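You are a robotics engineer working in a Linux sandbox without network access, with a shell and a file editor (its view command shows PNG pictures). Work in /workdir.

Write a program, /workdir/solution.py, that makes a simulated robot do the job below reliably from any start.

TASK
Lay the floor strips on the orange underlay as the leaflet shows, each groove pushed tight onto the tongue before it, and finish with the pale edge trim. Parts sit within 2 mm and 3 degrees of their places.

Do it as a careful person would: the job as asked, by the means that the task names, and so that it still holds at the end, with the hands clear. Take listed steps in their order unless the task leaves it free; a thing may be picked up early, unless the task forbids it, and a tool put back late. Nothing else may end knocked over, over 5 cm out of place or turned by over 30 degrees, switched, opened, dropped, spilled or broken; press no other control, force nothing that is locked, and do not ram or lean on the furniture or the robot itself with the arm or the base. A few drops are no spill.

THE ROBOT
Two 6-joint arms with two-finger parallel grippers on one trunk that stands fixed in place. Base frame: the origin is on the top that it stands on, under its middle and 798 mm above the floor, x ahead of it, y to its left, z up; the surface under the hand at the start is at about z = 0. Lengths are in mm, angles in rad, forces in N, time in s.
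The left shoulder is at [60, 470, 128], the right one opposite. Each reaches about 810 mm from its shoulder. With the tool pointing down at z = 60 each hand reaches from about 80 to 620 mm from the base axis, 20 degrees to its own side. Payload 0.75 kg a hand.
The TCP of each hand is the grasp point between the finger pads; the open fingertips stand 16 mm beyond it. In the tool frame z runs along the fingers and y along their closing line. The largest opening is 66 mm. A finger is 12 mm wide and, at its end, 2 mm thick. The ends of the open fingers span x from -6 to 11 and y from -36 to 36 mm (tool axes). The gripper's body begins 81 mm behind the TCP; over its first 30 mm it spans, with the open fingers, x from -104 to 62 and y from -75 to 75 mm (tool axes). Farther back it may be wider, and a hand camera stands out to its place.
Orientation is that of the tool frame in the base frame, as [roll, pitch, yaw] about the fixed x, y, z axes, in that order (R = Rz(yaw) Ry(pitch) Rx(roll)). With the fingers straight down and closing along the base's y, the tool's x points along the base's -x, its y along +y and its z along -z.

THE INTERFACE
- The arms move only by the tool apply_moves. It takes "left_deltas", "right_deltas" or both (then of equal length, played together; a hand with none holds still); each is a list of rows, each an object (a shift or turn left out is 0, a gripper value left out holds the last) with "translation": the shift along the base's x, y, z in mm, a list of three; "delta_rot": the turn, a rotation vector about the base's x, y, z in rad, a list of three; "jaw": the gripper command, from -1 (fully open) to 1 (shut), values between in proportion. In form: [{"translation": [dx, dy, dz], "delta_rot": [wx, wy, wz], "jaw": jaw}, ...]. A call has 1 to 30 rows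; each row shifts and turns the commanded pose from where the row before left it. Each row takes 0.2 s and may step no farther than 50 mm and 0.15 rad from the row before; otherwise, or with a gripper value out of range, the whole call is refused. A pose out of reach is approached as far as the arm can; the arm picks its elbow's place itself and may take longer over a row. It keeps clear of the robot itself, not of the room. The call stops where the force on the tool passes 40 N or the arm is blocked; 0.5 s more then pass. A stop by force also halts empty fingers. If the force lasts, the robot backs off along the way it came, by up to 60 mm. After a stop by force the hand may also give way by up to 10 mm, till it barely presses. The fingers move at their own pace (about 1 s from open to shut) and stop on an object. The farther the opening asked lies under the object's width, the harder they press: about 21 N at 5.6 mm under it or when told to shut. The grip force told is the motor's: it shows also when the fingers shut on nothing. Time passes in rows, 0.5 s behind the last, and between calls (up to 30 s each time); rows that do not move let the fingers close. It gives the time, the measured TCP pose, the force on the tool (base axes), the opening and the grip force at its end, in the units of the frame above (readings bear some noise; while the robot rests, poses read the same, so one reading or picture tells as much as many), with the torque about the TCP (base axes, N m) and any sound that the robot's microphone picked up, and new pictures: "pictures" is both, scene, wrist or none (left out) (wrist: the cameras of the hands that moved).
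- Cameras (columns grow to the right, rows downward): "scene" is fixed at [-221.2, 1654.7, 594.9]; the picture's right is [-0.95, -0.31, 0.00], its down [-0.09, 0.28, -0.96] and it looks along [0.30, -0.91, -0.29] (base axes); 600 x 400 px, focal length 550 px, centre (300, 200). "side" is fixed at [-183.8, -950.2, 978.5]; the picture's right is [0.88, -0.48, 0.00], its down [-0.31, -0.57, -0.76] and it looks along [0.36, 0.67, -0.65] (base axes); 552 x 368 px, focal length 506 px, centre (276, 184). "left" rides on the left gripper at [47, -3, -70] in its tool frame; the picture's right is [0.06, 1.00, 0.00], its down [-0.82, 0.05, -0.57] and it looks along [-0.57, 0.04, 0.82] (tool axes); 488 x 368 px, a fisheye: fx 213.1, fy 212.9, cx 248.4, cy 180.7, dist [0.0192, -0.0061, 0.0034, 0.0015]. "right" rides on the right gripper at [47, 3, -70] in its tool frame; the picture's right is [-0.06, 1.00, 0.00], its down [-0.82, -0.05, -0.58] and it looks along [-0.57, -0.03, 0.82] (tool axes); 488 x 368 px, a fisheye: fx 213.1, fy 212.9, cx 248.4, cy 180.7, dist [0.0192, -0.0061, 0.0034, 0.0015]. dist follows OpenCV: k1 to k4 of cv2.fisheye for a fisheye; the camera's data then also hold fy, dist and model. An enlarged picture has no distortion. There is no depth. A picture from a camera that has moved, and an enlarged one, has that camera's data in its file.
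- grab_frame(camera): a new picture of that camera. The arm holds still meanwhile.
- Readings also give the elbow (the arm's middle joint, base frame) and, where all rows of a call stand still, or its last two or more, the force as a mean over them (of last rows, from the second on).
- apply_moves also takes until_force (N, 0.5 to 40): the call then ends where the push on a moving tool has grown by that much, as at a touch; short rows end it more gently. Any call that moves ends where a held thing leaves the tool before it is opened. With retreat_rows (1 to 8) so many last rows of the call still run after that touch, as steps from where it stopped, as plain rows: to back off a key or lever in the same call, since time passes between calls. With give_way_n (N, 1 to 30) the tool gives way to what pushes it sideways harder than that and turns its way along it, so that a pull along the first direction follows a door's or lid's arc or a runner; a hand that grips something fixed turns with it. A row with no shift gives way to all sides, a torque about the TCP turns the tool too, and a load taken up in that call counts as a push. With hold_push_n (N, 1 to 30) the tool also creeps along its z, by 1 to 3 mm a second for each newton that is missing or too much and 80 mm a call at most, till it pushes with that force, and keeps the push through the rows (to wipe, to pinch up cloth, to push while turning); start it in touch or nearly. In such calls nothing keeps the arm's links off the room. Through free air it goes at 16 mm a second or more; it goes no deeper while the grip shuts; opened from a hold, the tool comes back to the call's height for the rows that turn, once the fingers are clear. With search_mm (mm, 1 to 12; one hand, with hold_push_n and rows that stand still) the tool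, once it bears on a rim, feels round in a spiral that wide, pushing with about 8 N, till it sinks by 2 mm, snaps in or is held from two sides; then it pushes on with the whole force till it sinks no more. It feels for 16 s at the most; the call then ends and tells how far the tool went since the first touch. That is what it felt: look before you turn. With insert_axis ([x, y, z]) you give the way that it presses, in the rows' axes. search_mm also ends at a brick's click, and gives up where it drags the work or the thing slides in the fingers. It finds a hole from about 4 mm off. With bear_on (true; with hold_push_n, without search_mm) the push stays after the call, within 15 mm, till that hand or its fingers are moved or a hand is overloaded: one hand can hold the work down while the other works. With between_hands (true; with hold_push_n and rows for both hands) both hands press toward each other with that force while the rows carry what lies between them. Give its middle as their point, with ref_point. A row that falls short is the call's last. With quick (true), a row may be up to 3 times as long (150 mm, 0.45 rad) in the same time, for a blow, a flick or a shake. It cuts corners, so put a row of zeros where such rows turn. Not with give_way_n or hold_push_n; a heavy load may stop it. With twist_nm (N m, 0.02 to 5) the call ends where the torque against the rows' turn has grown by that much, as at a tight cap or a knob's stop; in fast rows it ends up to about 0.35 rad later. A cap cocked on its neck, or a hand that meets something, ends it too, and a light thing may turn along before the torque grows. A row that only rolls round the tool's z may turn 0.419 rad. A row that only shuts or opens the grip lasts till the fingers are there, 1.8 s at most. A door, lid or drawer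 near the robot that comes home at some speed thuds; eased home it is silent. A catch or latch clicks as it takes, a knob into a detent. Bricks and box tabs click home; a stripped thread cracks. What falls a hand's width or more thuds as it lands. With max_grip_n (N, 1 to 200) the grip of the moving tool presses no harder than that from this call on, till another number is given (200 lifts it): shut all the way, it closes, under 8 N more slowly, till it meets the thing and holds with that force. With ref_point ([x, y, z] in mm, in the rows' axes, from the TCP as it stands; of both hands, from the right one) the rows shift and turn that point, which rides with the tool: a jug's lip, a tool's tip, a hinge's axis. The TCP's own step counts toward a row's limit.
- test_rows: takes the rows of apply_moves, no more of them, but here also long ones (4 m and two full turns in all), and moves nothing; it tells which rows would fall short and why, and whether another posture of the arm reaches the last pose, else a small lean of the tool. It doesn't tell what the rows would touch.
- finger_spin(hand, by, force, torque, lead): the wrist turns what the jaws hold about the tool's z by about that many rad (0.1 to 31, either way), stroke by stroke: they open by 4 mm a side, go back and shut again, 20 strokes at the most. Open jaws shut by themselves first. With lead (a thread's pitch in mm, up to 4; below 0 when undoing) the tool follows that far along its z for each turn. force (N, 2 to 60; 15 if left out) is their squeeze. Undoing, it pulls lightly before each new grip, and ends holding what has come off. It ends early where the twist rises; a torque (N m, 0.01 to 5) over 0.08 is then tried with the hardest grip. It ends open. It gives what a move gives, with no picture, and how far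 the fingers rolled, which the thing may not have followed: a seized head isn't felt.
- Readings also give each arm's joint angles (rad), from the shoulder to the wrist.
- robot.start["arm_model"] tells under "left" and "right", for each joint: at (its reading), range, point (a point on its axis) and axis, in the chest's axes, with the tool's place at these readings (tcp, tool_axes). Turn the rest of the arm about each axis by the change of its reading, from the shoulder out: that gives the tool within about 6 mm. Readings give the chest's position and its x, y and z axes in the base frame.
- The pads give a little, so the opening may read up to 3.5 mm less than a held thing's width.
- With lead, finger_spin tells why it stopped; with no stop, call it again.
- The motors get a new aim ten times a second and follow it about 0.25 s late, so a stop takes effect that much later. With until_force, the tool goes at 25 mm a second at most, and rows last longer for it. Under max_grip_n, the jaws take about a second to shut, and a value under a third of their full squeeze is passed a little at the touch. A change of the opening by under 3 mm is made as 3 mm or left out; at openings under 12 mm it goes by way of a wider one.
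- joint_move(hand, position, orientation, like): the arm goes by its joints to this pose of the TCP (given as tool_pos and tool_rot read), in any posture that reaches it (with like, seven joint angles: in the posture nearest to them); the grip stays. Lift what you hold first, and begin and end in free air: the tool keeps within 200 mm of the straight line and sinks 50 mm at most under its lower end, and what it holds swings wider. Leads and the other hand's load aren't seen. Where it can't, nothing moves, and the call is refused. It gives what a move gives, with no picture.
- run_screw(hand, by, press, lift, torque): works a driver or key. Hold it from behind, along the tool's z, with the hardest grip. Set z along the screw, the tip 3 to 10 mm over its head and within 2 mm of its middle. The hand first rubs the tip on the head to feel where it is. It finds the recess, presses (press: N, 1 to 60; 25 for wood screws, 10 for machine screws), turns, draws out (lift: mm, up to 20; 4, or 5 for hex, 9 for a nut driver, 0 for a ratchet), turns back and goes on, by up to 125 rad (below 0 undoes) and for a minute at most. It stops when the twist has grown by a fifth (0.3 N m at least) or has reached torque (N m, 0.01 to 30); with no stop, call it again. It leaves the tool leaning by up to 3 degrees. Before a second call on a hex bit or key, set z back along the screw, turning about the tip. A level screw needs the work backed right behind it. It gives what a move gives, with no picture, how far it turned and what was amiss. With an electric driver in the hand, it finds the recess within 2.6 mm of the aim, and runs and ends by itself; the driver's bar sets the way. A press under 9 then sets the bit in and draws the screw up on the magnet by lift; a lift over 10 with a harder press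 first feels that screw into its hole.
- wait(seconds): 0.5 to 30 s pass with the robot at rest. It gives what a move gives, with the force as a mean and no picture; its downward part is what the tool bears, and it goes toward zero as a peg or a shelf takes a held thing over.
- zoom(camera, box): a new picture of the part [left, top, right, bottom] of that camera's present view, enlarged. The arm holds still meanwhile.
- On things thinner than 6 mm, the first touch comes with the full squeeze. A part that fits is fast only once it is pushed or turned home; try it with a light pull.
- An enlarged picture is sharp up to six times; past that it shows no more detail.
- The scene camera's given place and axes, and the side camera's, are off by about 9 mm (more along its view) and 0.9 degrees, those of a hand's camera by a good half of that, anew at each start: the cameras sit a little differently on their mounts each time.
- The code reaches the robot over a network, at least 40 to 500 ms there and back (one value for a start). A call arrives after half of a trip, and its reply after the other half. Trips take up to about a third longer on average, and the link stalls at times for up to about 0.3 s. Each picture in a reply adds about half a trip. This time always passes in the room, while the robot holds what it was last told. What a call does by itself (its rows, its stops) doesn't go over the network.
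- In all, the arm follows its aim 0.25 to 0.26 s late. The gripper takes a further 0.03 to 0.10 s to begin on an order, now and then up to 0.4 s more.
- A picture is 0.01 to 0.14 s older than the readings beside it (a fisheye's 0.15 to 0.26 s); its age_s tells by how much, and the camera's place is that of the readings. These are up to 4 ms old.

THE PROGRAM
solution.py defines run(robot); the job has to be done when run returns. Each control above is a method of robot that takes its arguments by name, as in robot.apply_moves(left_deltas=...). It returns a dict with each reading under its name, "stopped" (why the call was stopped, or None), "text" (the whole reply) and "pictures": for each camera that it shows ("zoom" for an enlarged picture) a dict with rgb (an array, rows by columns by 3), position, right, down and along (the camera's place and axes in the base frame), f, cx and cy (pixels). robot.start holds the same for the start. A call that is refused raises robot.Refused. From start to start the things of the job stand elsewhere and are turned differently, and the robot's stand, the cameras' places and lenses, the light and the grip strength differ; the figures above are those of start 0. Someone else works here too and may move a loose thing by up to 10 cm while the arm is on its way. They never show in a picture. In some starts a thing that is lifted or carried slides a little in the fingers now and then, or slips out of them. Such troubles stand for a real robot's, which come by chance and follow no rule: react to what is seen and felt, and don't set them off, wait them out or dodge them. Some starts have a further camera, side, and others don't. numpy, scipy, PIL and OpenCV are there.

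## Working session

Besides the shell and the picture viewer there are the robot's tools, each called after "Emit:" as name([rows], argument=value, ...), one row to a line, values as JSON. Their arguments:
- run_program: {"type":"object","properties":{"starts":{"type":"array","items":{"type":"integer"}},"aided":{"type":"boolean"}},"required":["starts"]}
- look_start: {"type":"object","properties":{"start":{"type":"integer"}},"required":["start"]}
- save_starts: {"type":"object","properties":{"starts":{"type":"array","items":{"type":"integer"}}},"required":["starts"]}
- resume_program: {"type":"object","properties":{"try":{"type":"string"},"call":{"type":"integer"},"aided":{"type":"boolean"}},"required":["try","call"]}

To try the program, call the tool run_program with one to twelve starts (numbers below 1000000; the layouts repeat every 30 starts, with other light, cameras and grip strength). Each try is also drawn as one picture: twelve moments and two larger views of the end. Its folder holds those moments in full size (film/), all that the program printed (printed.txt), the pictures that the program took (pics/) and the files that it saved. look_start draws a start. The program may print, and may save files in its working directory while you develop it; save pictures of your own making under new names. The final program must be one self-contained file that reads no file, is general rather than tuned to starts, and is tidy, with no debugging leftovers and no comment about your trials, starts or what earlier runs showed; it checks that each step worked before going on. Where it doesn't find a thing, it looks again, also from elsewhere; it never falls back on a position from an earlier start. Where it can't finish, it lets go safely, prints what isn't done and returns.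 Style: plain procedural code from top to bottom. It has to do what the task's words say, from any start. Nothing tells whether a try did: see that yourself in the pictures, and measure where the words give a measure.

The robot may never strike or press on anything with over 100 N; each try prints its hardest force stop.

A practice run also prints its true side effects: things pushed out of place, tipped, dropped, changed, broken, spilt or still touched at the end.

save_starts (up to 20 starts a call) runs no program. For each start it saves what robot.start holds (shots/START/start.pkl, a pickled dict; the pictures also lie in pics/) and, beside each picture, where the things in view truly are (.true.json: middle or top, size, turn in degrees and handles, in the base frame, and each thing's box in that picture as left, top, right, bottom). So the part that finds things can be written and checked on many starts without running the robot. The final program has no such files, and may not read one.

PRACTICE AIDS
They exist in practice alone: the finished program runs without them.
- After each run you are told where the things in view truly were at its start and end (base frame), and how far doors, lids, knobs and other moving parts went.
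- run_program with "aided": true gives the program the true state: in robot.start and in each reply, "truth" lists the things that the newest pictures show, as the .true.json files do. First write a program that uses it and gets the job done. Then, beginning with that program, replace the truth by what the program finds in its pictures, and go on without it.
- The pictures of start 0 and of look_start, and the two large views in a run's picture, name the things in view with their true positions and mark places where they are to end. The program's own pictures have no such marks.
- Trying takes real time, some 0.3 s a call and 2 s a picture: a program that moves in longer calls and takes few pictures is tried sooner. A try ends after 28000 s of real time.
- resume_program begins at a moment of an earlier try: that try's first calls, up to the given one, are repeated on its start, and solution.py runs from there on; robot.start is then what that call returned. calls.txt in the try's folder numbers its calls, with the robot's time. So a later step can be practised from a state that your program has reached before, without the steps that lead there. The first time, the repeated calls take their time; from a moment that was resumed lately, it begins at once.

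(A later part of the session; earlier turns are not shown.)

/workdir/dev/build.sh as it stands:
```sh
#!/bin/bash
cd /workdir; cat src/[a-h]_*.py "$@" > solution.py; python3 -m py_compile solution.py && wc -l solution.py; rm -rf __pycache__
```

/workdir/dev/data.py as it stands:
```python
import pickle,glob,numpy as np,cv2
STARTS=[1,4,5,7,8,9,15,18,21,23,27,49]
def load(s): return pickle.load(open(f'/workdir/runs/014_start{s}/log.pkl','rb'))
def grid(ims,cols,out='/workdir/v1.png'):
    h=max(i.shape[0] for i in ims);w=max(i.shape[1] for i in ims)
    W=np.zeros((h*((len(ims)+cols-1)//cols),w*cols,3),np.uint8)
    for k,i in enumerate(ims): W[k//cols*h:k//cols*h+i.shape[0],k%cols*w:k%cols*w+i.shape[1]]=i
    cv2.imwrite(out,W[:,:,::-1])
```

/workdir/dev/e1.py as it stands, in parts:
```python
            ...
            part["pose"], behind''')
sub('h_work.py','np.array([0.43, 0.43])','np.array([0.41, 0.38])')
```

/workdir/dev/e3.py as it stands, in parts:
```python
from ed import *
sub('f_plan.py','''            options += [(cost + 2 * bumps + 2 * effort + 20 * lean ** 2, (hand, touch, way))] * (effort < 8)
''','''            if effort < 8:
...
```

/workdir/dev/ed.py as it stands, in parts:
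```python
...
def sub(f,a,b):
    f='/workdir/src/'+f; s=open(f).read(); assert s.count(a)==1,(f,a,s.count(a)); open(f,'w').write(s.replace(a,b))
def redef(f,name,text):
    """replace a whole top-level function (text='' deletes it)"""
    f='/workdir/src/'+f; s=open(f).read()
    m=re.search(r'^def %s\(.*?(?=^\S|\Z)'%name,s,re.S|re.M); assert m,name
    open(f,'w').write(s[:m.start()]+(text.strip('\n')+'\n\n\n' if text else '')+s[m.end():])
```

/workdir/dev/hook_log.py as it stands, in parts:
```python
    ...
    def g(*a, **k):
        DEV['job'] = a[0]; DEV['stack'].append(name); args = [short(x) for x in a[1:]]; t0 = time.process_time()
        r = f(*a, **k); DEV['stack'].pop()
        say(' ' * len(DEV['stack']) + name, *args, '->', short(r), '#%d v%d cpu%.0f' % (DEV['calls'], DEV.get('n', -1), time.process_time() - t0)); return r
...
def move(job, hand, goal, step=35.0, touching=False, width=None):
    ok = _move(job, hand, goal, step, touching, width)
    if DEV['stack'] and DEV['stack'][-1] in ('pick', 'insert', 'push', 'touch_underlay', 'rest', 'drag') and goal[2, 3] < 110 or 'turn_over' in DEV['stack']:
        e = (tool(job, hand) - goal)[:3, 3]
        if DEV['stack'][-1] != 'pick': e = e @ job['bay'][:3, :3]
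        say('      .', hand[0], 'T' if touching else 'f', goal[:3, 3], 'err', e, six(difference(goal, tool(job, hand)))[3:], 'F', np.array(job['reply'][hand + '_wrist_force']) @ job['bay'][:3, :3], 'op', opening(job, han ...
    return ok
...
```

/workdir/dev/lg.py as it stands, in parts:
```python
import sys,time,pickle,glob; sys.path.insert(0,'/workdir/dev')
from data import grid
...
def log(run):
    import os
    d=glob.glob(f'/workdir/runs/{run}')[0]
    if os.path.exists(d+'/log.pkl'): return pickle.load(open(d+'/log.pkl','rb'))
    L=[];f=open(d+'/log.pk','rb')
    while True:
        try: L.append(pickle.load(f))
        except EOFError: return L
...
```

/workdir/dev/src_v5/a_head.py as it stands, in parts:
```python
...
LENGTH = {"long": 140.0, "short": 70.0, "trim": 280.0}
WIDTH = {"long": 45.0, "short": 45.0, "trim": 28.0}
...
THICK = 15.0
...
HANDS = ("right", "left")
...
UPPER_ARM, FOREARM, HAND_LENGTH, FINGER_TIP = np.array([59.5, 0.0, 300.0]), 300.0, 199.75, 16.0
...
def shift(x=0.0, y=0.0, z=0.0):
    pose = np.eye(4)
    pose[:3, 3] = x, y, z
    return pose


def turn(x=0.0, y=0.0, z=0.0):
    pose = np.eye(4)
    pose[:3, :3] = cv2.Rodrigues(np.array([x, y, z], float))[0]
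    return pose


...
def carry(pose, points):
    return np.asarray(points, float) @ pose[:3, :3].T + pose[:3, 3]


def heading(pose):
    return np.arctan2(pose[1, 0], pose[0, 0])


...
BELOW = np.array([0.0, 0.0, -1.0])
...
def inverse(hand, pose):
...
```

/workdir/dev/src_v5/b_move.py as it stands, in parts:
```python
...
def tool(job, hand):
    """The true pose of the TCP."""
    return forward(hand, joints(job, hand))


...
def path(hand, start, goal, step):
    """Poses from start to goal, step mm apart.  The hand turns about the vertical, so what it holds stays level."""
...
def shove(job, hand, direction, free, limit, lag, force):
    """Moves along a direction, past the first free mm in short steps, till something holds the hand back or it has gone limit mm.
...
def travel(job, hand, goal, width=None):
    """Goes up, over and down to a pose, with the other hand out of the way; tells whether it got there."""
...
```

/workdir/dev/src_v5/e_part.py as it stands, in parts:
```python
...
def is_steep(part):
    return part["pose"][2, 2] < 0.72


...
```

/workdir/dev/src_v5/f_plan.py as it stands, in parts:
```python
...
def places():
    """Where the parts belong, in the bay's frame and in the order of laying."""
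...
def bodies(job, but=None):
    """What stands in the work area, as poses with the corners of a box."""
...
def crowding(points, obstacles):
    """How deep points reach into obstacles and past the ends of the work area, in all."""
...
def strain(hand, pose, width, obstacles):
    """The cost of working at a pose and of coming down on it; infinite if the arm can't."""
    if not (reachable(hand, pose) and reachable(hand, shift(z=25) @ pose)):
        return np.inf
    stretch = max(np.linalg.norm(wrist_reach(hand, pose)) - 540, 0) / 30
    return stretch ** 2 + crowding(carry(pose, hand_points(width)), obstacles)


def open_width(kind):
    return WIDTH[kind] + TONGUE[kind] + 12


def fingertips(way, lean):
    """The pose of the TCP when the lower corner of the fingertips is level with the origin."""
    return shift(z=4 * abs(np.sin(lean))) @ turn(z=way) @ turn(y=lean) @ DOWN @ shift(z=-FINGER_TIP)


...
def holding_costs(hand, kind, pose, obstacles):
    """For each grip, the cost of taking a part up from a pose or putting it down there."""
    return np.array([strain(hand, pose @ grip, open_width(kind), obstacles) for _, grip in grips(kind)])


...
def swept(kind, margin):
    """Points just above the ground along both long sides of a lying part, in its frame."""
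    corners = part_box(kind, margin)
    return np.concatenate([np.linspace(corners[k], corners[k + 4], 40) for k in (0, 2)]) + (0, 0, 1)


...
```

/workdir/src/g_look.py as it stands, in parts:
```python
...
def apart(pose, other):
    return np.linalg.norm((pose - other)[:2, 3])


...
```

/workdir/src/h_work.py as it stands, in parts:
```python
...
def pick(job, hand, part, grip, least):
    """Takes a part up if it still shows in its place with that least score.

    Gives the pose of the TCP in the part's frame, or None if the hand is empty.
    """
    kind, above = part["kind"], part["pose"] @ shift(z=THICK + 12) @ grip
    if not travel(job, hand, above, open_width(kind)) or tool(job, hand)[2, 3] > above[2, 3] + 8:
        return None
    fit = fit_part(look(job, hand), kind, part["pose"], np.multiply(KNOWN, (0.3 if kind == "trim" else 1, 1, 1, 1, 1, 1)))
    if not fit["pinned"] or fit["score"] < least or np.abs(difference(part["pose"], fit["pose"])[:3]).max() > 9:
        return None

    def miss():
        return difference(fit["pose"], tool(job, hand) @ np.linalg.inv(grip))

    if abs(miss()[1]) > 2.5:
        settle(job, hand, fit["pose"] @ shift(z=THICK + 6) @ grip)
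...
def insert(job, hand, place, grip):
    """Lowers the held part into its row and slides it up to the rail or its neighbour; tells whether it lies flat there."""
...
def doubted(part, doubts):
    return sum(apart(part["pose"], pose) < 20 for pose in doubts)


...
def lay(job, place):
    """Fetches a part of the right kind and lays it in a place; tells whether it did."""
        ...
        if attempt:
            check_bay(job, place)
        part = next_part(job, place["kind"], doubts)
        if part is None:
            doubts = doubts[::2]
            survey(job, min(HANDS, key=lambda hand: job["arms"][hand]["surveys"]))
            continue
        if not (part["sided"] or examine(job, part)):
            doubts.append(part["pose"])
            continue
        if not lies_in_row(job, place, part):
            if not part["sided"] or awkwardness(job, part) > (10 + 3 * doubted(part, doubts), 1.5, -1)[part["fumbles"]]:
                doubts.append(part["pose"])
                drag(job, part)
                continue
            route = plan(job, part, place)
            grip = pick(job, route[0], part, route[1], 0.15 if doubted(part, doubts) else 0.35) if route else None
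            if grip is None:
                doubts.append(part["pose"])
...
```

View /workdir/runs/028_start341/film.png

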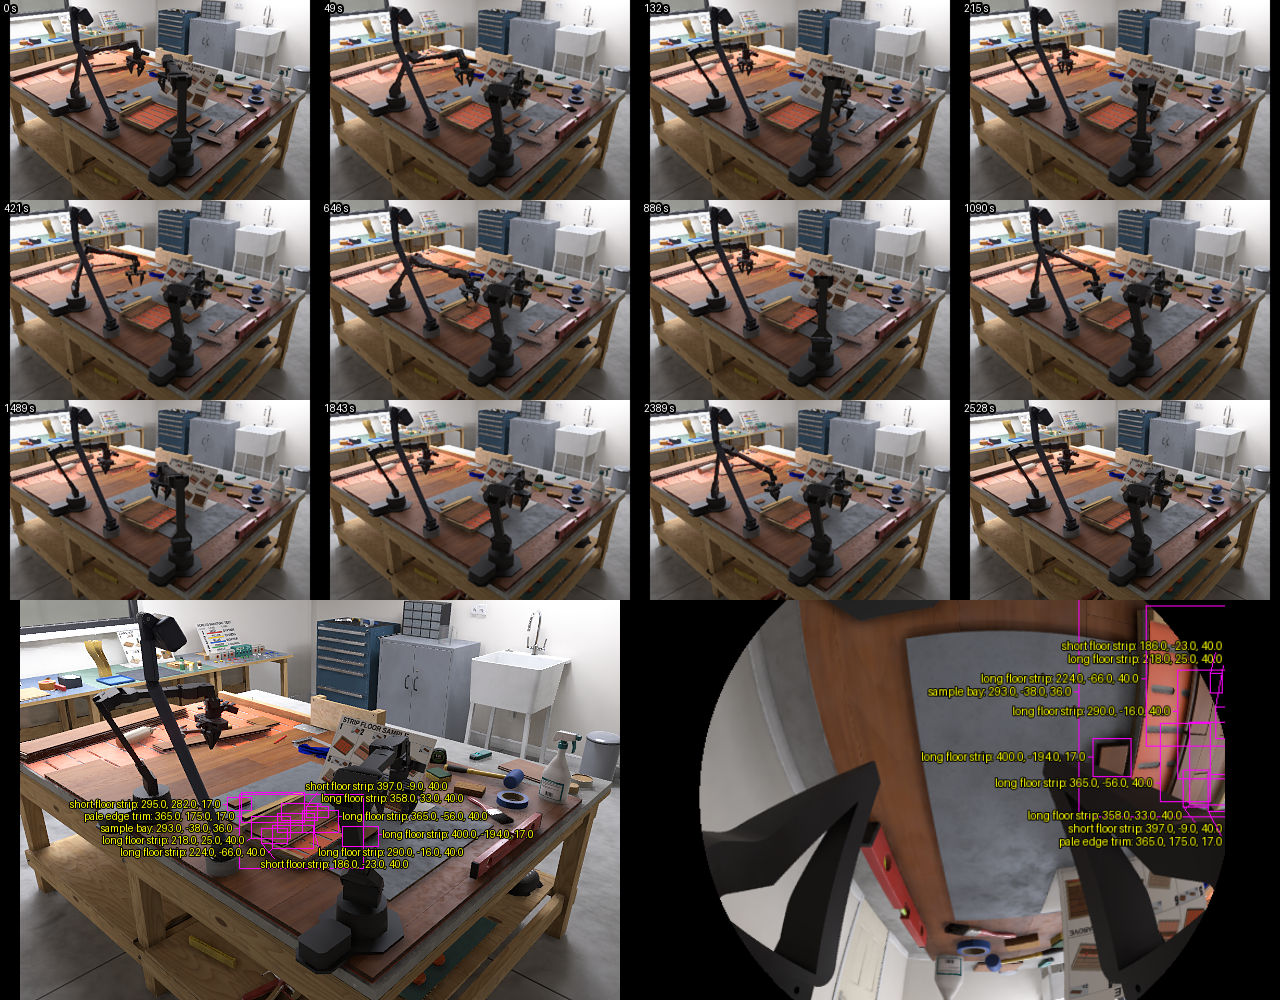

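```bash
cd /workdir; grep -n "plan_drag" runs/028_start341/out.txt | cut -c1-150| head -30; awk '/t1991   plan_drag/,/t2030  drag/' runs/028_start341/out.txt | cut -c1-150;  awk '/t1921   plan_drag/,/t1969  drag/' runs/028_start341/out.txt | cut -c1-150; grep -E "FOUND" runs/028_start341/out.txt | head -14
```

```text
525:t864   plan_drag {long [400.8 -191.5 24.5 y-175] s1.00} -> (right [400.8 -191.5 40.5 y5] [-19.2 -23.1   0. ]) #467 v99 cpu0
663:t1080   plan_drag {short [324.7 127.5 37.5 y4] s1.00} -> (left [326.3 111.4 66.6 y-86] [-2.2 39.9  0. ]) #592 v124 cpu0
695:t1141   plan_drag {short [325.4 127.2 37.1 y3] s1.00} -> (left [327.2 111.6 66.9 y-87] [-0.5 40.   0. ]) #630 v129 cpu0
727:t1202   plan_drag {short [325.0 126.9 37.3 y5] s1.00} -> (left [326.0 111.0 66.7 y-85] [-4.3 39.8  0. ]) #668 v134 cpu0
759:t1262   plan_drag {short [325.3 127.8 36.7 y4] s1.00} -> (left [326.7 111.6 65.6 y-86] [-2. 40.  0.]) #706 v139 cpu0
790:t1322   plan_drag {short [324.9 127.1 38.7 y-175] s1.00} -> (left [325.7 111.0 67.7 y-85] [-4.6 39.7  0. ]) #743 v144 cpu0
823:t1384   plan_drag {short [326.2 127.5 36.8 y3] s1.00} -> (left [327.9 111.5 66.1 y-87] [-0.7 40.   0. ]) #782 v149 cpu0
855:t1444   plan_drag {short [325.9 126.8 37.9 y3] s1.00} -> (left [327.8 110.3 66.2 y-87] [ 0.4 40.   0. ]) #820 v154 cpu0
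887:t1505   plan_drag {short [325.5 127.0 37.7 y5] s1.00} -> (left [326.7 110.9 66.8 y-85] [-3.8 39.8  0. ]) #858 v159 cpu0
919:t1566   plan_drag {short [325.7 127.0 37.1 y3] s1.00} -> (left [327.0 110.2 65.0 y-87] [-0.7 40.   0. ]) #896 v164 cpu0
950:t1625   plan_drag {short [325.0 126.9 35.6 y4] s1.00} -> (left [326.3 110.5 64.2 y-86] [-2.7 39.9  0. ]) #933 v169 cpu0
980:t1684   plan_drag {short [325.6 126.9 37.0 y4] s1.00} -> (left [327.0 110.2 65.0 y-86] [-2.2 39.9  0. ]) #969 v174 cpu0
1010:t1742   plan_drag {short [326.3 127.6 37.7 y-178] s1.00} -> (left [327.7 110.9 65.8 y-88] [ 0.5 40.   0. ]) #1005 v179 cpu0
1041:t1801   plan_drag {short [325.4 126.8 35.6 y4] s1.00} -> (left [326.5 109.8 63.2 y-86] [-2.9 39.9  0. ]) #1042 v184 cpu0
1073:t1862   plan_drag {short [325.7 126.6 36.2 y3] s1.00} -> (left [327.1 109.8 64.1 y-87] [-0.3 40.   0. ]) #1080 v189 cpu0
1104:t1921   plan_drag {short [325.3 126.6 36.3 y3] s1.00} -> (left [325.3 126.6 52.3 y-177] [ 0.3 40.   0. ]) #1117 v194 cpu0
1143:t1991   plan_drag {short [325.9 126.5 35.7 y4] s1.00} -> (left [326.9 110.2 64.4 y-86] [-3.4 39.9  0. ]) #1162 v199 cpu0
1176:t2052   plan_drag {short [326.0 126.6 37.2 y3] s1.00} -> (left [327.4 110.0 65.3 y-87] [-0.2 40.   0. ]) #1201 v204 cpu0
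1209:t2114   plan_drag {short [325.9 126.0 36.4 y3] s1.00} -> (left [327.6 109.3 64.2 y-87] [ 0.7 40.   0. ]) #1240 v209 cpu0
1240:t2174   plan_drag {short [325.4 126.5 38.6 y5] s1.00} -> (left [326.7 109.7 66.5 y-85] [-4.1 39.8  0. ]) #1277 v214 cpu0
1272:t2234   plan_drag {short [326.6 126.2 37.3 y-177] s1.00} -> (left [327.6 109.7 65.7 y-87] [-1.7 40.   0. ]) #1315 v219 cpu0
1304:t2295   plan_drag {short [326.8 126.5 37.8 y4] s1.00} -> (left [328.1 109.7 65.6 y-86] [-2.3 39.9  0. ]) #1353 v224 cpu0
1336:t2355   plan_drag {short [327.3 126.3 37.3 y3] s1.00} -> (left [328.5 109.5 65.1 y-87] [-1. 40.  0.]) #1391 v229 cpu0
1367:t2415   plan_drag {short [326.6 126.0 38.5 y3] s1.00} -> (left [328.6 109.2 66.2 y-87] [ 0.7 40.   0. ]) #1428 v234 cpu0
1399:t2476   plan_drag {short [326.7 125.8 36.0 y3] s1.00} -> (left [326.7 125.8 52.0 y-177] [ 0.4 40.   0. ]) #1466 v239 cpu0
t1991   plan_drag {short [325.9 126.5 35.7 y4] s1.00} -> (left [326.9 110.2 64.4 y-86] [-3.4 39.9  0. ]) #1162 v199 cpu0
t1999       . l f [326.9 110.2  86.4] err [-2.  -0.1 -1. ] [-0.1 -0.1 -0.1] F [ 0.7 -1.6  2.4] op 0.0
t2001       . l T [326.9 110.2  74.4] err [-1.5 -0.9  1.5] [-0.2  0.  -0.1] F [ 0.   0.4 11.2] op 0.0
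t2002       . l T [326.9 110.2  72.4] err [-1.5 -0.9  3.4] [-0.3  0.2 -0.1] F [-2.1  5.4 16.4] op 0.0
t2003       . l T [326.9 110.2  70.4] err [-1.1 -1.2  5.4] [-0.2  0.3  0.1] F [-2.5  4.7 16.1] op 0.0
t2004       . l T [326.9 110.2  68.4] err [-1.1 -1.3  7.3] [-0.1  0.6  0.1] F [-2.7  5.4 20.4] op 0.0
t2006       . l T [326.9 110.2  60.4] err [ 0.4 -2.3 15.1] [0.3 1.3 0.3] F [-6.  13.5 30.3] op 0.0
t2007       . l T [326.6 114.2  60.4] err [ 0.5 -5.7 15.4] [1.  2.2 0.3] F [ 1.4 -6.  10.1] op 0.0
t2008       . l T [326.4 116.1  60.4] err [ 1.3 -5.5 14.7] [1.1 2.2 0.3] F [ 1.6 -5.6  8.1] op 0.0
t2009       . l T [326.2 118.1  60.4] err [ 1.5 -5.7 14.2] [1.1 2.1 0.2] F [ 1.4 -5.5  8.7] op 0.0
t2011       . l T [326.1 120.1  60.4] err [ 1.3 -1.6  9.7] [0.8 1.4 0.1] F [ 1.6 -3.6  0.9] op 0.0
t2012       . l T [325.9 122.1  60.4] err [ 1.2 -1.6  8.3] [0.8 1.2 0.1] F [ 2.6 -4.4  0.3] op 0.0
t2013       . l T [325.7 124.1  60.4] err [ 0.7 -1.   5.7] [0.5 0.8 0.1] F [ 3.6 -4.2  2.1] op 0.0
t2014       . l T [325.6 126.1  60.4] err [ 1.  -1.9  5.4] [0.5 0.8 0.1] F [ 3.5 -5.6  2. ] op 0.0
t2015       . l T [325.4 128.1  60.4] err [0.4 0.6 1.5] [0.2 0.3 0.1] F [ 4.9 -5.5  0. ] op 0.0
t2016       . l T [325.2 130.1  60.4] err [ 0.4 -1.1  1.5] [0.2 0.3 0.1] F [ 3.4 -5.6 -1.1] op 0.0
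t2018       . l T [325.  132.1  60.4] err [ 0.  -0.6  1.3] [0.  0.3 0.1] F [ 3.9 -5.9 -1.3] op 0.0
t2019       . l T [324.9 134.1  60.4] err [ 0.  -0.4  1.1] [0.  0.2 0.1] F [ 4.  -6.1 -1.2] op 0.0
t2020       . l T [324.7 136.1  60.4] err [ 0.2 -0.5  1.3] [0.  0.3 0. ] F [ 3.8 -5.6 -1.1] op 0.0
t2021       . l T [324.5 138.1  60.4] err [ 1.  -0.2  1.4] [-0.   0.3  0.1] F [ 4.3 -5.2 -1.2] op 0.0
t2022       . l T [324.4 140.1  60.4] err [0.6 0.1 2.2] [-0.   0.3  0.1] F [ 4.1 -5.8 -0.4] op 0.0
t2024       . l T [324.2 142.1  60.4] err [ 0.2 -0.1  1.7] [-0.1  0.3  0.1] F [ 4.2 -5.3 -1.5] op 0.0
t2025       . l T [324.  144.   60.4] err [ 0.7 -0.   1.8] [0.  0.4 0.1] F [ 5.1 -5.6 -0.7] op 0.0
t2026       . l T [323.9 146.   60.4] err [0.1 0.5 1.5] [-0.1  0.3  0.1] F [ 4.3 -5.7 -0.4] op 0.0
t2027       . l T [323.7 148.   60.4] err [ 0.7 -0.4  2.8] [0.  0.4 0.1] F [ 3.8 -5.8 -1.3] op 0.0
t2028       . l T [323.5 150.   60.4] err [ 0.6 -0.3  2.6] [-0.   0.4  0.1] F [ 3.8 -5.2 -0.7] op 0.0
t2030       . l T [323.4 152.   60.4] err [ 0.2 -0.4  2. ] [-0.   0.4  0.1] F [ 4.8 -4.8 -1.2] op 0.0
t2030  drag {short [325.9 126.5 35.7 y4] s1.00} -> None #1188 v199 cpu0
t1921   plan_drag {short [325.3 126.6 36.3 y3] s1.00} -> (left [325.3 126.6 52.3 y-177] [ 0.3 40.   0. ]) #1117 v194 cpu0
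t1930       . l f [325.3 126.6  98. ] err [1.9 1.9 0.8] [ 0.1 -0.2 -0.2] F [-3.1  5.8 -0.2] op 0.0
t1932       . l f [325.3 126.6  74.3] err [-0.3  0.3  0.3] [ 0.1 -0.   0.1] F [ 2.2 -1.9  2.7] op 0.0
t1934       . l T [325.3 126.6  62.3] err [-0.2  0.3  0.8] [-0.1  0.1  0.2] F [ 0.5 -0.3  2.1] op 0.0
t1935       . l T [325.3 126.6  60.3] err [-0.  -0.1  0.1] [-0.2  0.   0.2] F [ 1.3 -1.5  3.2] op 0.0
t1936       . l T [325.3 126.6  58.3] err [ 0.4 -0.6 -0.1] [-0.2  0.1  0.2] F [ 0.3 -1.3  1.8] op 0.0
t1937       . l T [325.3 126.6  56.3] err [ 0.  -0.1 -0.8] [-0.2  0.1  0.2] F [ 0.4 -0.4  2. ] op 0.0
t1938       . l T [325.3 126.6  54.3] err [ 0.1 -0.  -0.7] [-0.2  0.1  0.2] F [ 1.  -1.5  2.2] op 0.0
t1940       . l T [325.3 126.6  52.3] err [ 0.2 -0.1  0.2] [-0.2  0.1  0.3] F [ 0.9 -1.7  2.7] op 0.0
t1941       . l T [325.3 126.6  50.3] err [0.4 0.9 0.4] [-0.2  0.1  0.2] F [ 1.2 -0.5  3.3] op 0.0
t1942       . l T [325.3 126.6  48.3] err [0.5 1.3 2.1] [-0.2  0.   0.2] F [1.1 2.4 7.5] op 0.0
t1943       . l T [325.3 126.6  46.3] err [1.2 1.7 3.4] [-0.2  0.   0.1] F [-0.2  3.4  8.6] op 0.0
t1945       . l T [325.3 126.6  38.3] err [3.4 4.  8.2] [-0.1 -0.3  0.2] F [-0.6  9.1 17.5] op 0.0
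t1946       . l T [325.4 130.6  38.3] err [4.2 2.4 6.2] [ 0.3 -0.6 -0. ] F [ 4.3 -0.2  5.5] op 0.0
t1947       . l T [325.4 132.6  38.3] err [3.5 1.5 4.6] [ 0.3 -0.6  0.1] F [ 3.9 -3.1  3.4] op 0.0
t1948       . l T [325.4 134.6  38.3] err [2.4 0.7 3.7] [ 0.2 -0.4  0. ] F [ 4.3 -4.7  1.2] op 0.0
t1949       . l T [325.4 136.6  38.3] err [1.  0.4 1.5] [ 0.  -0.2  0.3] F [ 3.9 -5.4  0. ] op 0.0
t1951       . l T [325.4 138.6  38.3] err [ 0.1 -0.6  0.6] [ 0.  -0.1  0.3] F [ 4.5 -6.4 -2.6] op 0.0
t1952       . l T [325.4 140.6  38.3] err [ 0.1 -0.7  0.9] [ 0.  -0.1  0.3] F [ 4.4 -6.5 -1.4] op 0.0
t1953       . l T [325.5 142.6  38.3] err [-0.2 -0.8  0.7] [ 0.  -0.   0.3] F [ 5.1 -7.1 -1.8] op 0.0
t1954       . l T [325.5 144.6  38.3] err [-0.5 -0.7  0.3] [ 0.  -0.   0.3] F [ 4.8 -6.1 -1.4] op 0.0
t1955       . l T [325.5 146.6  38.3] err [-0.6 -0.6  0.5] [ 0.2 -0.   0.3] F [ 4.  -6.6 -0.8] op 0.0
t1957       . l T [325.5 148.6  38.3] err [0.1 0.1 0.4] [0.2 0.  0.3] F [ 4.3 -5.9 -1.3] op 0.0
t1958       . l T [325.5 150.6  38.3] err [-0.3 -0.9  0.4] [0.2 0.  0.3] F [ 4.2 -6.6 -0.4] op 0.0
t1959       . l T [325.5 152.6  38.3] err [-0.3 -0.1  0.4] [0.1 0.  0.3] F [ 4.7 -6.  -1.5] op 0.0
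t1960       . l T [325.6 154.6  38.3] err [-0.4 -0.6  0.3] [0.1 0.1 0.4] F [ 4.1 -6.5 -1.1] op 0.0
t1961       . l T [325.6 156.6  38.3] err [-0.2 -0.3  0.8] [0.1 0.1 0.4] F [ 4.8 -5.8 -1.4] op 0.0
t1963       . l T [325.6 158.6  38.3] err [-0.6 -0.3  1.5] [0.2 0.  0.4] F [ 5.3 -5.6 -0.4] op 0.0
t1964       . l T [325.6 160.6  38.3] err [-0.4 -0.8  1.4] [0.2 0.1 0.4] F [ 4.6 -5.1 -0.9] op 0.0
t1965       . l T [325.6 162.6  38.3] err [-0.8 -0.3  2. ] [0.2 0.1 0.4] F [ 5.  -5.  -0.7] op 0.0
t1966       . l T [325.6 164.6  38.3] err [-0.5 -0.6  1.7] [0.2 0.1 0.4] F [ 3.7 -6.3 -1.3] op 0.0
t1967       . l T [325.6 166.6  38.3] err [-0.4 -0.5  1.7] [0.2 0.1 0.4] F [ 4.7 -5.7 -2. ] op 0.0
t1969       . l T [325.7 168.6  38.3] err [0.4 0.2 1.7] [ 0.1 -0.2  0. ] F [ 3.7 -3.8 -1.5] op 0.0
t1969  drag {short [325.3 126.6 36.3 y3] s1.00} -> None #1149 v194 cpu0
t183    FOUND [ 401.1 -192.2   18. ] tilt 0  awk 7 | true [402.0, -192.0, 17.0] y-175 tilt 0
t342    FOUND [ 479.5 -102.4   39.8] tilt 17  awk 0 | true [481.0, -108.0, 38.0] y-6 tilt 18
t551    FOUND [ 118.5 -188.2    7.3] tilt 0  awk 9 | true [117.0, -189.0, 8.0] y-78 tilt 0
t679    FOUND [355.   21.1  54.8] tilt 1  awk 0 | true [358.0, 16.0, 55.0] y4 tilt 0
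t799    FOUND [ 425.9 -141.4   46.5] tilt 5  awk 0 | true [427.0, -147.0, 46.0] y-15 tilt 5
t932    FOUND [ 399.1 -193.9   16.7] tilt 1  awk 6 | true [400.0, -194.0, 17.0] y-175 tilt 0
t1019    FOUND [316.9 415.1  13.7] tilt 13  awk 0 | true [322.0, 414.0, 13.0] y-191 tilt 13
t1080    FOUND [325.  121.7  32.8] tilt 50  awk 13 | true [328.0, 120.0, 29.0] y-176 tilt 52
t1141    FOUND [325.5 121.2  32.6] tilt 52  awk 12 | true [328.0, 120.0, 29.0] y-176 tilt 52
t1202    FOUND [325.6 121.1  32.6] tilt 51  awk 13 | true [328.0, 120.0, 29.0] y-176 tilt 52
t1262    FOUND [325.6 122.1  31.9] tilt 49  awk 13 | true [328.0, 120.0, 29.0] y-176 tilt 51
t1322    FOUND [325.6 121.4  33.9] tilt 50  awk 10 | true [328.0, 120.0, 29.0] y-176 tilt 51
t1384    FOUND [326.3 121.6  32.1] tilt 51  awk 12 | true [328.0, 120.0, 29.0] y-176 tilt 51
t1444    FOUND [325.8 121.2  32.9] tilt 48  awk 12 | true [328.0, 119.0, 29.0] y-176 tilt 50
```

```bash
cd /workdir; cat > /tmp/e2.py <<'EOF'
import sys; sys.path.insert(0,'/workdir/dev')
from ed import *
redef('f_plan.py','plan_drag','''
def strokes(job, part, by_end):
    """The ways to shift a part from its end or by its uppermost face, each as a cost, the point to begin at and the shift."""
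    kind, pose, obstacles = part["kind"], part["pose"], bodies(job, part)
    axis = np.abs(pose[2, :3]).argmax()
    top = carry(pose, (0, 0, -THICK / 2)) + pose[:3, axis] * np.sign(pose[2, axis]) * (LENGTH[kind], WIDTH[kind], THICK)[axis] / 2
    if by_end:
        found = [(carry(pose, (-end * LENGTH[kind] / 2, 0, -THICK / 2)) + carry(turn(z=heading(pose)), (-16 * end, 0, -3)),
                  carry(turn(z=heading(pose) + slant), (65 * end, 0, 0))) for end in (1, -1) for slant in (0, -0.3, 0.3)]
    elif is_steep(part):
        return [(cost, top, side * 40 * pose[:3, 2] * (1, 1, 0) / np.linalg.norm(pose[:2, 2])) for side, cost in ((1, -200 * pose[2, 2]), (-1, 0))]
    else:
        found = [(top, carry(turn(z=heading(pose) + k * np.pi / 4), (30, 0, 0))) for k in range(8)]
    return [(min(60, *(holding_costs(hand, kind, shift(*way) @ pose, obstacles).min() for hand in HANDS))
             - 0.03 * apart(shift(*way) @ pose, job["bay"]), point, way) for point, way in found]


def plan_drag(job, part, by_end):
    """Chooses the hand, the pose in which its shut fingers begin, and the way to shift a part; or None."""
    obstacles, options = bodies(job, part), []
    for cost, point, way in strokes(job, part, by_end):
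        bumps = sum(crowding(carry(part["pose"], swept(part["kind"], 0)) + share * way + (0, 0, 3), obstacles) for share in (0.4, 0.7, 1.2))
        for hand, k, lean in [(hand, k, lean) for hand in HANDS for k in range(4) for lean in (0, -0.25, 0.25, -0.5)]:
            touch = shift(*point) @ fingertips(heading(part["pose"]) + k * np.pi / 2, lean)
            effort = max(strain(hand, shift(*share * way) @ touch, 0, obstacles) for share in (0, 0.5, 1))
            if effort < 8:
                options.append((cost + 2 * bumps + 2 * effort + 20 * lean ** 2, (hand, touch, way)))
    return min(options, key=lambda option: option[0], default=(0, None))[1]
''')
redef('h_work.py','drag','''
def drag(job, part, by_end):
    """Shifts a part toward free ground with the shut fingers, behind its end or pressed on its top; one that leans falls over."""
    route = plan_drag(job, part, by_end)
    if route:
        hand, touch, way = route
        if travel(job, hand, shift(z=22) @ touch, 0):
            if shove(job, hand, BELOW, 12, 20 if by_end else 34, 6, 6):
                move(job, hand, shift(z=-8) @ job["arms"][hand]["goal"], 4, touching=True)
            start, length = tool(job, hand), np.linalg.norm(way)
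            shove(job, hand, way / length, 4, length, 12, 15)
            part["pose"] = shift(*0.7 * (tool(job, hand) - start)[:2, 3]) @ part["pose"]
    part.update(sided=False, fallen=True, fumbles=0)
''')
sub('h_work.py','''                doubts.append(part["pose"])
                drag(job, part)
''','''                doubts.append(part["pose"])
                drag(job, part, by_end=doubted(part, doubts) % 2 == 0)
''')
EOF
python3 /tmp/e2.py; dev/build.sh dev/hook_log.py dev/hook_stress.py; cat dev/lg.py
```

```text
1734 solution.py
import sys,time,pickle,glob; sys.path.insert(0,'/workdir/dev')
from data import grid
for f in sorted(glob.glob('/workdir/src/[a-h]_*.py')): exec(open(f).read())
np.set_printoptions(precision=2,suppress=True,linewidth=200)
def six(d): return np.array(d)*[1,1,1,57.3,57.3,57.3]
def log(run):
    import os
    d=glob.glob(f'/workdir/runs/{run}')[0]
    if os.path.exists(d+'/log.pkl'): return pickle.load(open(d+'/log.pkl','rb'))
    L=[];f=open(d+'/log.pk','rb')
    while True:
        try: L.append(pickle.load(f))
        except EOFError: return L
def V(e):
    v=dict(e['view']);v['picture']=dict(v['picture'],rgb=cv2.imdecode(v['picture']['rgb'],1));v['clear']=cv2.imdecode(v['clear'],0)
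    v['image']=cv2.GaussianBlur(v['picture']['rgb'].astype(np.float32),(0,0),.7);return v
def show(v,items=(),k=1,gain=None,txt=''):
    im=v['picture']['rgb'].copy()
    if gain: im=np.clip(255*(im/255.)**gain,0,255).astype(np.uint8)
    im[v['clear']==0]=im[v['clear']==0]*.7+[0,0,50]
    if k!=1: im=cv2.resize(im,None,fx=k,fy=k,interpolation=cv2.INTER_CUBIC)
    for pose,sites,col in items:
        for q in project(v,carry(pose,sites[:,:3])): cv2.circle(im,(int((q[0]+.5)*k*16),int((q[1]+.5)*k*16)),20,col,-1,cv2.LINE_AA,4)
    cv2.putText(im,txt,(4,14),0,.5,(255,255,255));return im
```

```bash
cd /workdir; cat > dev/mkresume.py <<'EOF'
# usage: mkresume.py RUN CALL NLAY -> dev/hook_resume.py
import sys,base64; sys.path.insert(0,'/workdir/dev')
exec(open('/workdir/dev/lg.py').read())
L=[e for e in log(sys.argv[1]) if e['call']<=int(sys.argv[2])]
st={}
for h in HANDS:
    v=[e for e in L if e['view']['hand']==h][-1]['view']
    st[h]=dict(offsets=(inverse(h,v['tool'])-v['q']).tolist(),mount_error=(np.linalg.inv(v['tool'])@v['camera']@np.linalg.inv(v['mount'])).tolist())
e=L[-1]
loose=[{k:(x.tolist() if isinstance(x,(np.ndarray,np.generic)) else x) for k,x in p.items() if k!='outline'} for p in e['loose']]
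open('/workdir/dev/hook_resume.py','w').write(f'''

_ST={st!r}
def lay_floor(job):
    for h in HANDS: job['arms'][h].update({{k:np.array(x) for k,x in _ST[h].items()}}, surveys=1)
    job['bay']=np.array({e['bay'].tolist()!r}); job['laid']=places()[:{e['laid']}]
    job['loose']=[dict(p,pose=np.array(p['pose'])) for p in {loose!r}]
    EXTRA
    for place in places()[{e['laid']}:][:{sys.argv[3]}]:
        if not lay(job, place): return
        job['laid'].append(place)
'''.replace('EXTRA',sys.argv[4] if len(sys.argv)>4 else ''))
print(e['laid'],[(p['kind'],p['pose'][:3,3]) for p in e['loose']])
EOF
python3 dev/mkresume.py 028_start341 592 1 "job['loose'].append(dict(job['loose'][0], kind='short', pose=shift(325,127,37), fallen=True, sided=False, score=1.0))"; dev/build.sh dev/hook_log.py dev/hook_resume.py
```

```text
7 [('long', array([ 399.08, -194.16,   24.24])), ('short', array([291.45, 283.3 ,  22.35])), ('trim', array([361.85, 177.26,  21.95]))]
1717 solution.py
```

Emit:
resume_program(try="028_start341", call=592, aided=true)

```text
start 341: the program ran to its end; ended at 1868 s after 479 calls; force stops 1, the hardest at 59 N; side effects: none; picture: runs/029_start341/film.png
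truly, at the start (base frame, mm): sample bay middle [291.0, -36.0, 36.0], turned 4.0 degrees; long floor strip middle [290.0, -243.0, 17.0], turned -92.0 degrees; long floor strip middle [290.0, -323.0, 17.0], turned -88.0 degrees; short floor strip middle [295.0, 282.0, 17.0], turned -92.0 degrees; long floor strip middle [335.0, -462.0, 16.0], turned -162.0 degrees; short floor strip middle [435.0, 423.0, 13.0], turned -172.0 degrees; long floor strip middle [460.0, -243.0, 17.0], turned -88.0 degrees; long floor strip middle [460.0, -323.0, 17.0], turned -92.0 degrees; short floor strip middle [322.0, 414.0, 13.0], turned -101.0 degrees; long floor strip middle [478.0, -418.0, 17.0], turned 99.0 degrees; short floor strip middle [468.0, 288.0, 17.0], turned 150.0 degrees; pale edge trim middle [365.0, 175.0, 17.0], turned -90.0 degrees; grey work board middle [495.0, -30.0, 5.0], turned -90.0 degrees; leaflet middle [684.0, -30.0, 142.0], turned -90.0 degrees
truly, at the end (base frame, mm): sample bay middle [291.0, -36.0, 36.0], turned 4.0 degrees; long floor strip middle [356.0, 36.0, 40.0], turned 94.0 degrees; long floor strip middle [216.0, 26.0, 40.0], turned 94.0 degrees; short floor strip middle [191.0, -111.0, 40.0], turned 94.0 degrees; long floor strip middle [363.0, -55.0, 40.0], turned 94.0 degrees; short floor strip middle [395.0, -7.0, 40.0], turned 94.0 degrees; long floor strip middle [289.0, -14.0, 40.0], turned 94.0 degrees; long floor strip middle [400.0, -194.0, 17.0], turned -85.0 degrees; short floor strip middle [175.0, 129.0, 13.0], turned -78.0 degrees; long floor strip middle [223.0, -64.0, 40.0], turned 94.0 degrees; short floor strip middle [184.0, -21.0, 40.0], turned 94.0 degrees; pale edge trim middle [365.0, 175.0, 17.0], turned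 -90.0 degrees
Not done: the long part of row 4 is not in its place.
Not done: the short part of row 4 is not in its place.
Not done: the trim part of row 5 is not in its place.
```

```bash
cd /workdir; grep -E "EVENT|FOUND|LOST|turn_over|  drag|plan_drag|STOP|pick .*None|insert.*False|hover.*None|seam_gap.*None|look_back.*False|END" runs/029_start341/out.txt | cut -c1-190 | tail -48; grep -B8 -A4 STOP runs/029_start341/out.txt | cut -c1-170
```

```text
t1098    FOUND [324.9 121.7  33.4] tilt 52  awk 11 | true [328.0, 120.0, 29.0] y-176 tilt 52
t1098   plan_drag {short [324.9 127.6 38.1 y3] s1.00} False -> (left [326.5 111.8 67.6 y-87] [ 0.3 40.   0. ]) #10 v3 cpu0
t1137  drag {short [324.9 127.6 38.1 y3] s1.00} -> None #35 v3 cpu0
t1160    FOUND [324.9 121.3  31.4] tilt 49  awk 10 | true [328.0, 120.0, 29.0] y-176 tilt 52
t1160   plan_drag {short [324.8 127.0 36.2 y-177] s1.00} True -> (left [274.0 118.9 45.4 y3] [61.1 22.1  0. ]) #48 v8 cpu0
t1224  drag {short [324.8 127.0 36.2 y-177] s1.00} -> None #90 v8 cpu0
t1257    FOUND [343.1 126.7  20.4] tilt 11  awk 20 | true [346.0, 126.0, 20.0] y-176 tilt 12
t1257   plan_drag {short [343.0 128.3 27.8 y-176] s1.00} False -> (left [343.0 128.3 43.8 y4] [-22.7  19.6   0. ]) #106 v15 cpu0
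t1298  drag {short [343.0 128.3 27.8 y-176] s1.00} -> None #134 v15 cpu0
t1340    FOUND [339.9 127.3  18. ] tilt 0  awk 25 | true [343.0, 127.0, 17.0] y-177 tilt 0
t1340   plan_drag {short [339.8 127.3 25.5 y-176] s1.00} True -> (left [390.8 130.8 31.4 y4] [-64.8  -4.4   0. ]) #154 v24 cpu0
t1393  drag {short [339.8 127.3 25.5 y-176] s1.00} -> None #195 v24 cpu0
t1428    FOUND [284.9 126.   18. ] tilt 1  awk 22 | true [289.0, 126.0, 17.0] y-179 tilt 0
t1428   plan_drag {short [285.1 126.0 25.5 y-179] s1.00} False -> (left [285.1 126.0 41.5 y1] [-30.   -0.6   0. ]) #211 v31 cpu0
t1469  drag {short [285.1 126.0 25.5 y-179] s1.00} -> None #239 v31 cpu0
t1503    FOUND [279.8 125.3  17.4] tilt 1  awk 22 | true [283.0, 125.0, 17.0] y-180 tilt 0
t1503   plan_drag {short [279.9 125.4 24.9 y-179] s1.00} True -> (left [330.8 126.0 29.6 y91] [-65.   -0.8   0. ]) #255 v38 cpu0
t1556  drag {short [279.9 125.4 24.9 y-179] s1.00} -> None #295 v38 cpu0
t1589    FOUND [226.6 125.4  17.8] tilt 1  awk 15 | true [230.0, 126.0, 17.0] y-179 tilt 0
t1589   plan_drag {short [226.8 125.4 25.3 y-178] s1.00} False -> (left [226.8 125.4 41.3 y2] [-30.   -0.9   0. ]) #311 v45 cpu0
t1630  drag {short [226.8 125.4 25.3 y-178] s1.00} -> None #339 v45 cpu0
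t1663    FOUND [220.9 123.7  16.7] tilt 0  awk 16 | true [224.0, 124.0, 17.0] y-179 tilt 0
t1663   plan_drag {short [220.9 123.6 24.2 y-179] s1.00} True -> (left [271.9 124.5 29.5 y1] [-62.4  18.2   0. ]) #355 v52 cpu0
t1716  drag {short [220.9 123.6 24.2 y-179] s1.00} -> None #393 v52 cpu0
t1748    FOUND [171.4 128.1  15. ] tilt 7  awk 6 | true [175.0, 129.0, 13.0] y-168 tilt 9
t1757    STOP stopped in row 4 (left hand): the force on the tool passed its limit at 59 N (the readings are from after the stop); the commanded pose is now the measured one [] [169.1 130.2 
t1757  pick left {short [170.4 128.0 22.5 y-167] s1.00} [-2.4 -2.5 2.4 y-0] 0.35 -> None #413 v60 cpu0
t1868 END cpu 58.715788362
t1748   tongue_side { } {short [170.7 128.0 21.5 y-167] s1.00} -> True #409 v59 cpu0
t1748   is_upside_down { } {short [170.4 128.0 22.5 y-167] s1.00} -> False #409 v59 cpu0
t1748  examine {short [177.1 135.9 24.2 y-179] s1.00} -> True #409 v59 cpu5
t1748    FOUND [171.4 128.1  15. ] tilt 7  awk 6 | true [175.0, 129.0, 13.0] y-168 tilt 9
t1748  plan {short [170.4 128.0 22.5 y-167] s1.00} {short [-105.0 -65.5 15.0 y0]} -> (left [-2.4 -2.5 2.4 y-0] [-80.0 30.0 30.0 y180]) #409 v59 cpu1
t1753       . l f [168.2 130.5  98. ] err [-0.6  0.  -0.3] [ 0.1  0.  -0.1] F [ 1.4 -6.7  0.3] op 62.1
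t1755       . l f [168.2 130.5  51.9] err [ 0.1 -0.8  7.6] [0.6 0.2 0.5] F [-1.9 11.7 24.6] op 59.6
t1755       . fit [ 0.4  0.2 -0.3  0.7 -0.1 -0.2] s0.78 m24.0 True
t1757    STOP stopped in row 4 (left hand): the force on the tool passed its limit at 59 N (the readings are from after the stop); the commanded pose is now the measured 
t1757       . l f [170.6 130.7  31.7] err [-1.5 -0.6 27.1] [ 1.2 -0.1  1.1] F [-0.9  5.2  5.9] op 61.0
t1757  pick left {short [170.4 128.0 22.5 y-167] s1.00} [-2.4 -2.5 2.4 y-0] 0.35 -> None #413 v60 cpu0
t1764       . bay [ 0.2  0.1 -0. ] True
t1769       . fit [-0.   0.1 -0.1 -0.4 -0.1 -0.3] s0.80 m23.4 True
```

```bash
cd /workdir; cat > /tmp/e3.py <<'EOF'
import sys; sys.path.insert(0,'/workdir/dev')
from ed import *
redef('f_plan.py','strokes','''
def strokes(part, by_end):
    """The ways to shift a part from its end or by its uppermost face: the point to begin at, the shift, and the pose it leads to.

    A part that is pushed off its middle line turns away from that side.
    """
    kind, pose = part["kind"], part["pose"]
    axes = turn(z=heading(pose))
    if by_end:
        found = []
        for end, y, length in [(end, y, length) for end in (1, -1) for y in (0, -13, 13) for length in (40, 65)]:
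            point, way = carry(pose, (-end * LENGTH[kind] / 2, y, -THICK / 2)), carry(axes, (end * length, 0, 0))
            swung = shift(*point) @ turn(z=-3 * end * y * length / LENGTH[kind] ** 2) @ shift(*-point) @ pose
            found.append((point + carry(axes, (-16 * end, 0, -3)), way, shift(*0.85 * way) @ swung))
        return found
    axis = np.abs(pose[2, :3]).argmax()
    top = carry(pose, (0, 0, -THICK / 2)) + pose[:3, axis] * np.sign(pose[2, axis]) * (LENGTH[kind], WIDTH[kind], THICK)[axis] / 2
    if is_steep(part):
        ways = [side * 40 * pose[:3, 2] * (1, 1, 0) / np.linalg.norm(pose[:2, 2]) for side in (1, -1)]
    else:
        ways = [carry(axes @ turn(z=k * np.pi / 4), (30, 0, 0)) for k in range(8)]
    return [(top, way, shift(*way) @ pose) for way in ways]
''')
redef('f_plan.py','plan_drag','''
def plan_drag(job, part, by_end):
    """Chooses the hand, the pose in which its shut fingers begin, their shift and the part's pose after it; or None.

    A part that stands steeply is best tipped onto its underside.
    """
    kind, obstacles, options = part["kind"], bodies(job, part), []
    for point, way, after in strokes(part, by_end):
        cost = min(60, *(holding_costs(hand, kind, after, obstacles).min() for hand in HANDS)) - 0.02 * apart(after, job["bay"])
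        if is_steep(part):
            cost = -5 * way @ part["pose"][:3, 2] * part["pose"][2, 2]
        before, then = (carry(pose, swept(kind, 0)) + (0, 0, 3) for pose in (part["pose"], after))
        cost += 2 * sum(crowding(before + share * (then - before), obstacles) for share in (0.4, 0.7, 1.2))
        for hand, k, lean in [(hand, k, lean) for hand in HANDS for k in range(4) for lean in (0, -0.25, 0.25, -0.5)]:
            touch = shift(*point) @ fingertips(heading(part["pose"]) + k * np.pi / 2, lean)
            effort = max(strain(hand, shift(*share * way) @ touch, 0, obstacles) for share in (0, 0.5, 1))
            if effort < 8:
                options.append((cost + 2 * effort + 20 * lean ** 2, (hand, touch, way, after)))
    return min(options, key=lambda option: option[0], default=(0, None))[1]
''')
redef('h_work.py','drag','''
def drag(job, part, tries):
    """Shifts a part toward free ground with the shut fingers, by turns from its end and by its top; one that leans falls over."""
    by_end = tries % 2 == is_steep(part)
    route = plan_drag(job, part, by_end) or plan_drag(job, part, not by_end)
    if route:
        hand, touch, way, after = route
        if travel(job, hand, shift(z=22) @ touch, 0):
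            if shove(job, hand, BELOW, 12, min(34, touch[2, 3] - FINGER_TIP + 10), 6, 6):
                move(job, hand, shift(z=-5) @ job["arms"][hand]["goal"], 4, touching=True)
            if not shove(job, hand, way / np.linalg.norm(way), 4, np.linalg.norm(way), 12, 15):
                part["pose"] = after
    part.update(sided=False, fallen=True, fumbles=0)
''')
sub('h_work.py','''                doubts.append(part["pose"])
                drag(job, part, by_end=doubted(part, doubts) % 2 == 0)
''','''                tries = doubted(part, doubts)
                doubts.append(part["pose"])
                drag(job, part, tries)
''')
sub('h_work.py','''    if not travel(job, hand, above, open_width(kind)) or tool(job, hand)[2, 3] > above[2, 3] + 8:
        return None
''','''    if not travel(job, hand, above, open_width(kind)):
        return None
    if tool(job, hand)[2, 3] > above[2, 3] + (3 if job["reply"][hand + "_wrist_force"][2] > 14 else 8):
        part["fumbles"] += 1
        return None
''')
EOF
python3 /tmp/e3.py; grep -hE "^t[0-9]+ +\. [rl] f" runs/025_start*/out.txt | python3 -c "
import sys,re,numpy as np
R=[]
for l in sys.stdin:
    m=re.findall(r'\[([^\]]*)\]',l); g,e,_,F=[np.array(x.split(),float) for x in m[:4]]
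    if 45<g[2]<70 and float(l.split()[-1])>40: R.append((e[2],F[2]))
R=np.array(R); print(len(R), np.percentile(R,[0,1,50,99,100],axis=0)); print(R[(R[:,0]>3)&(R[:,1]>10)])"
```

```text
316 [[-4.7   -4.3  ]
 [-3.855 -2.91 ]
 [-0.4    2.4  ]
 [ 2.355  6.325]
 [ 3.8   14.1  ]]
[]
```

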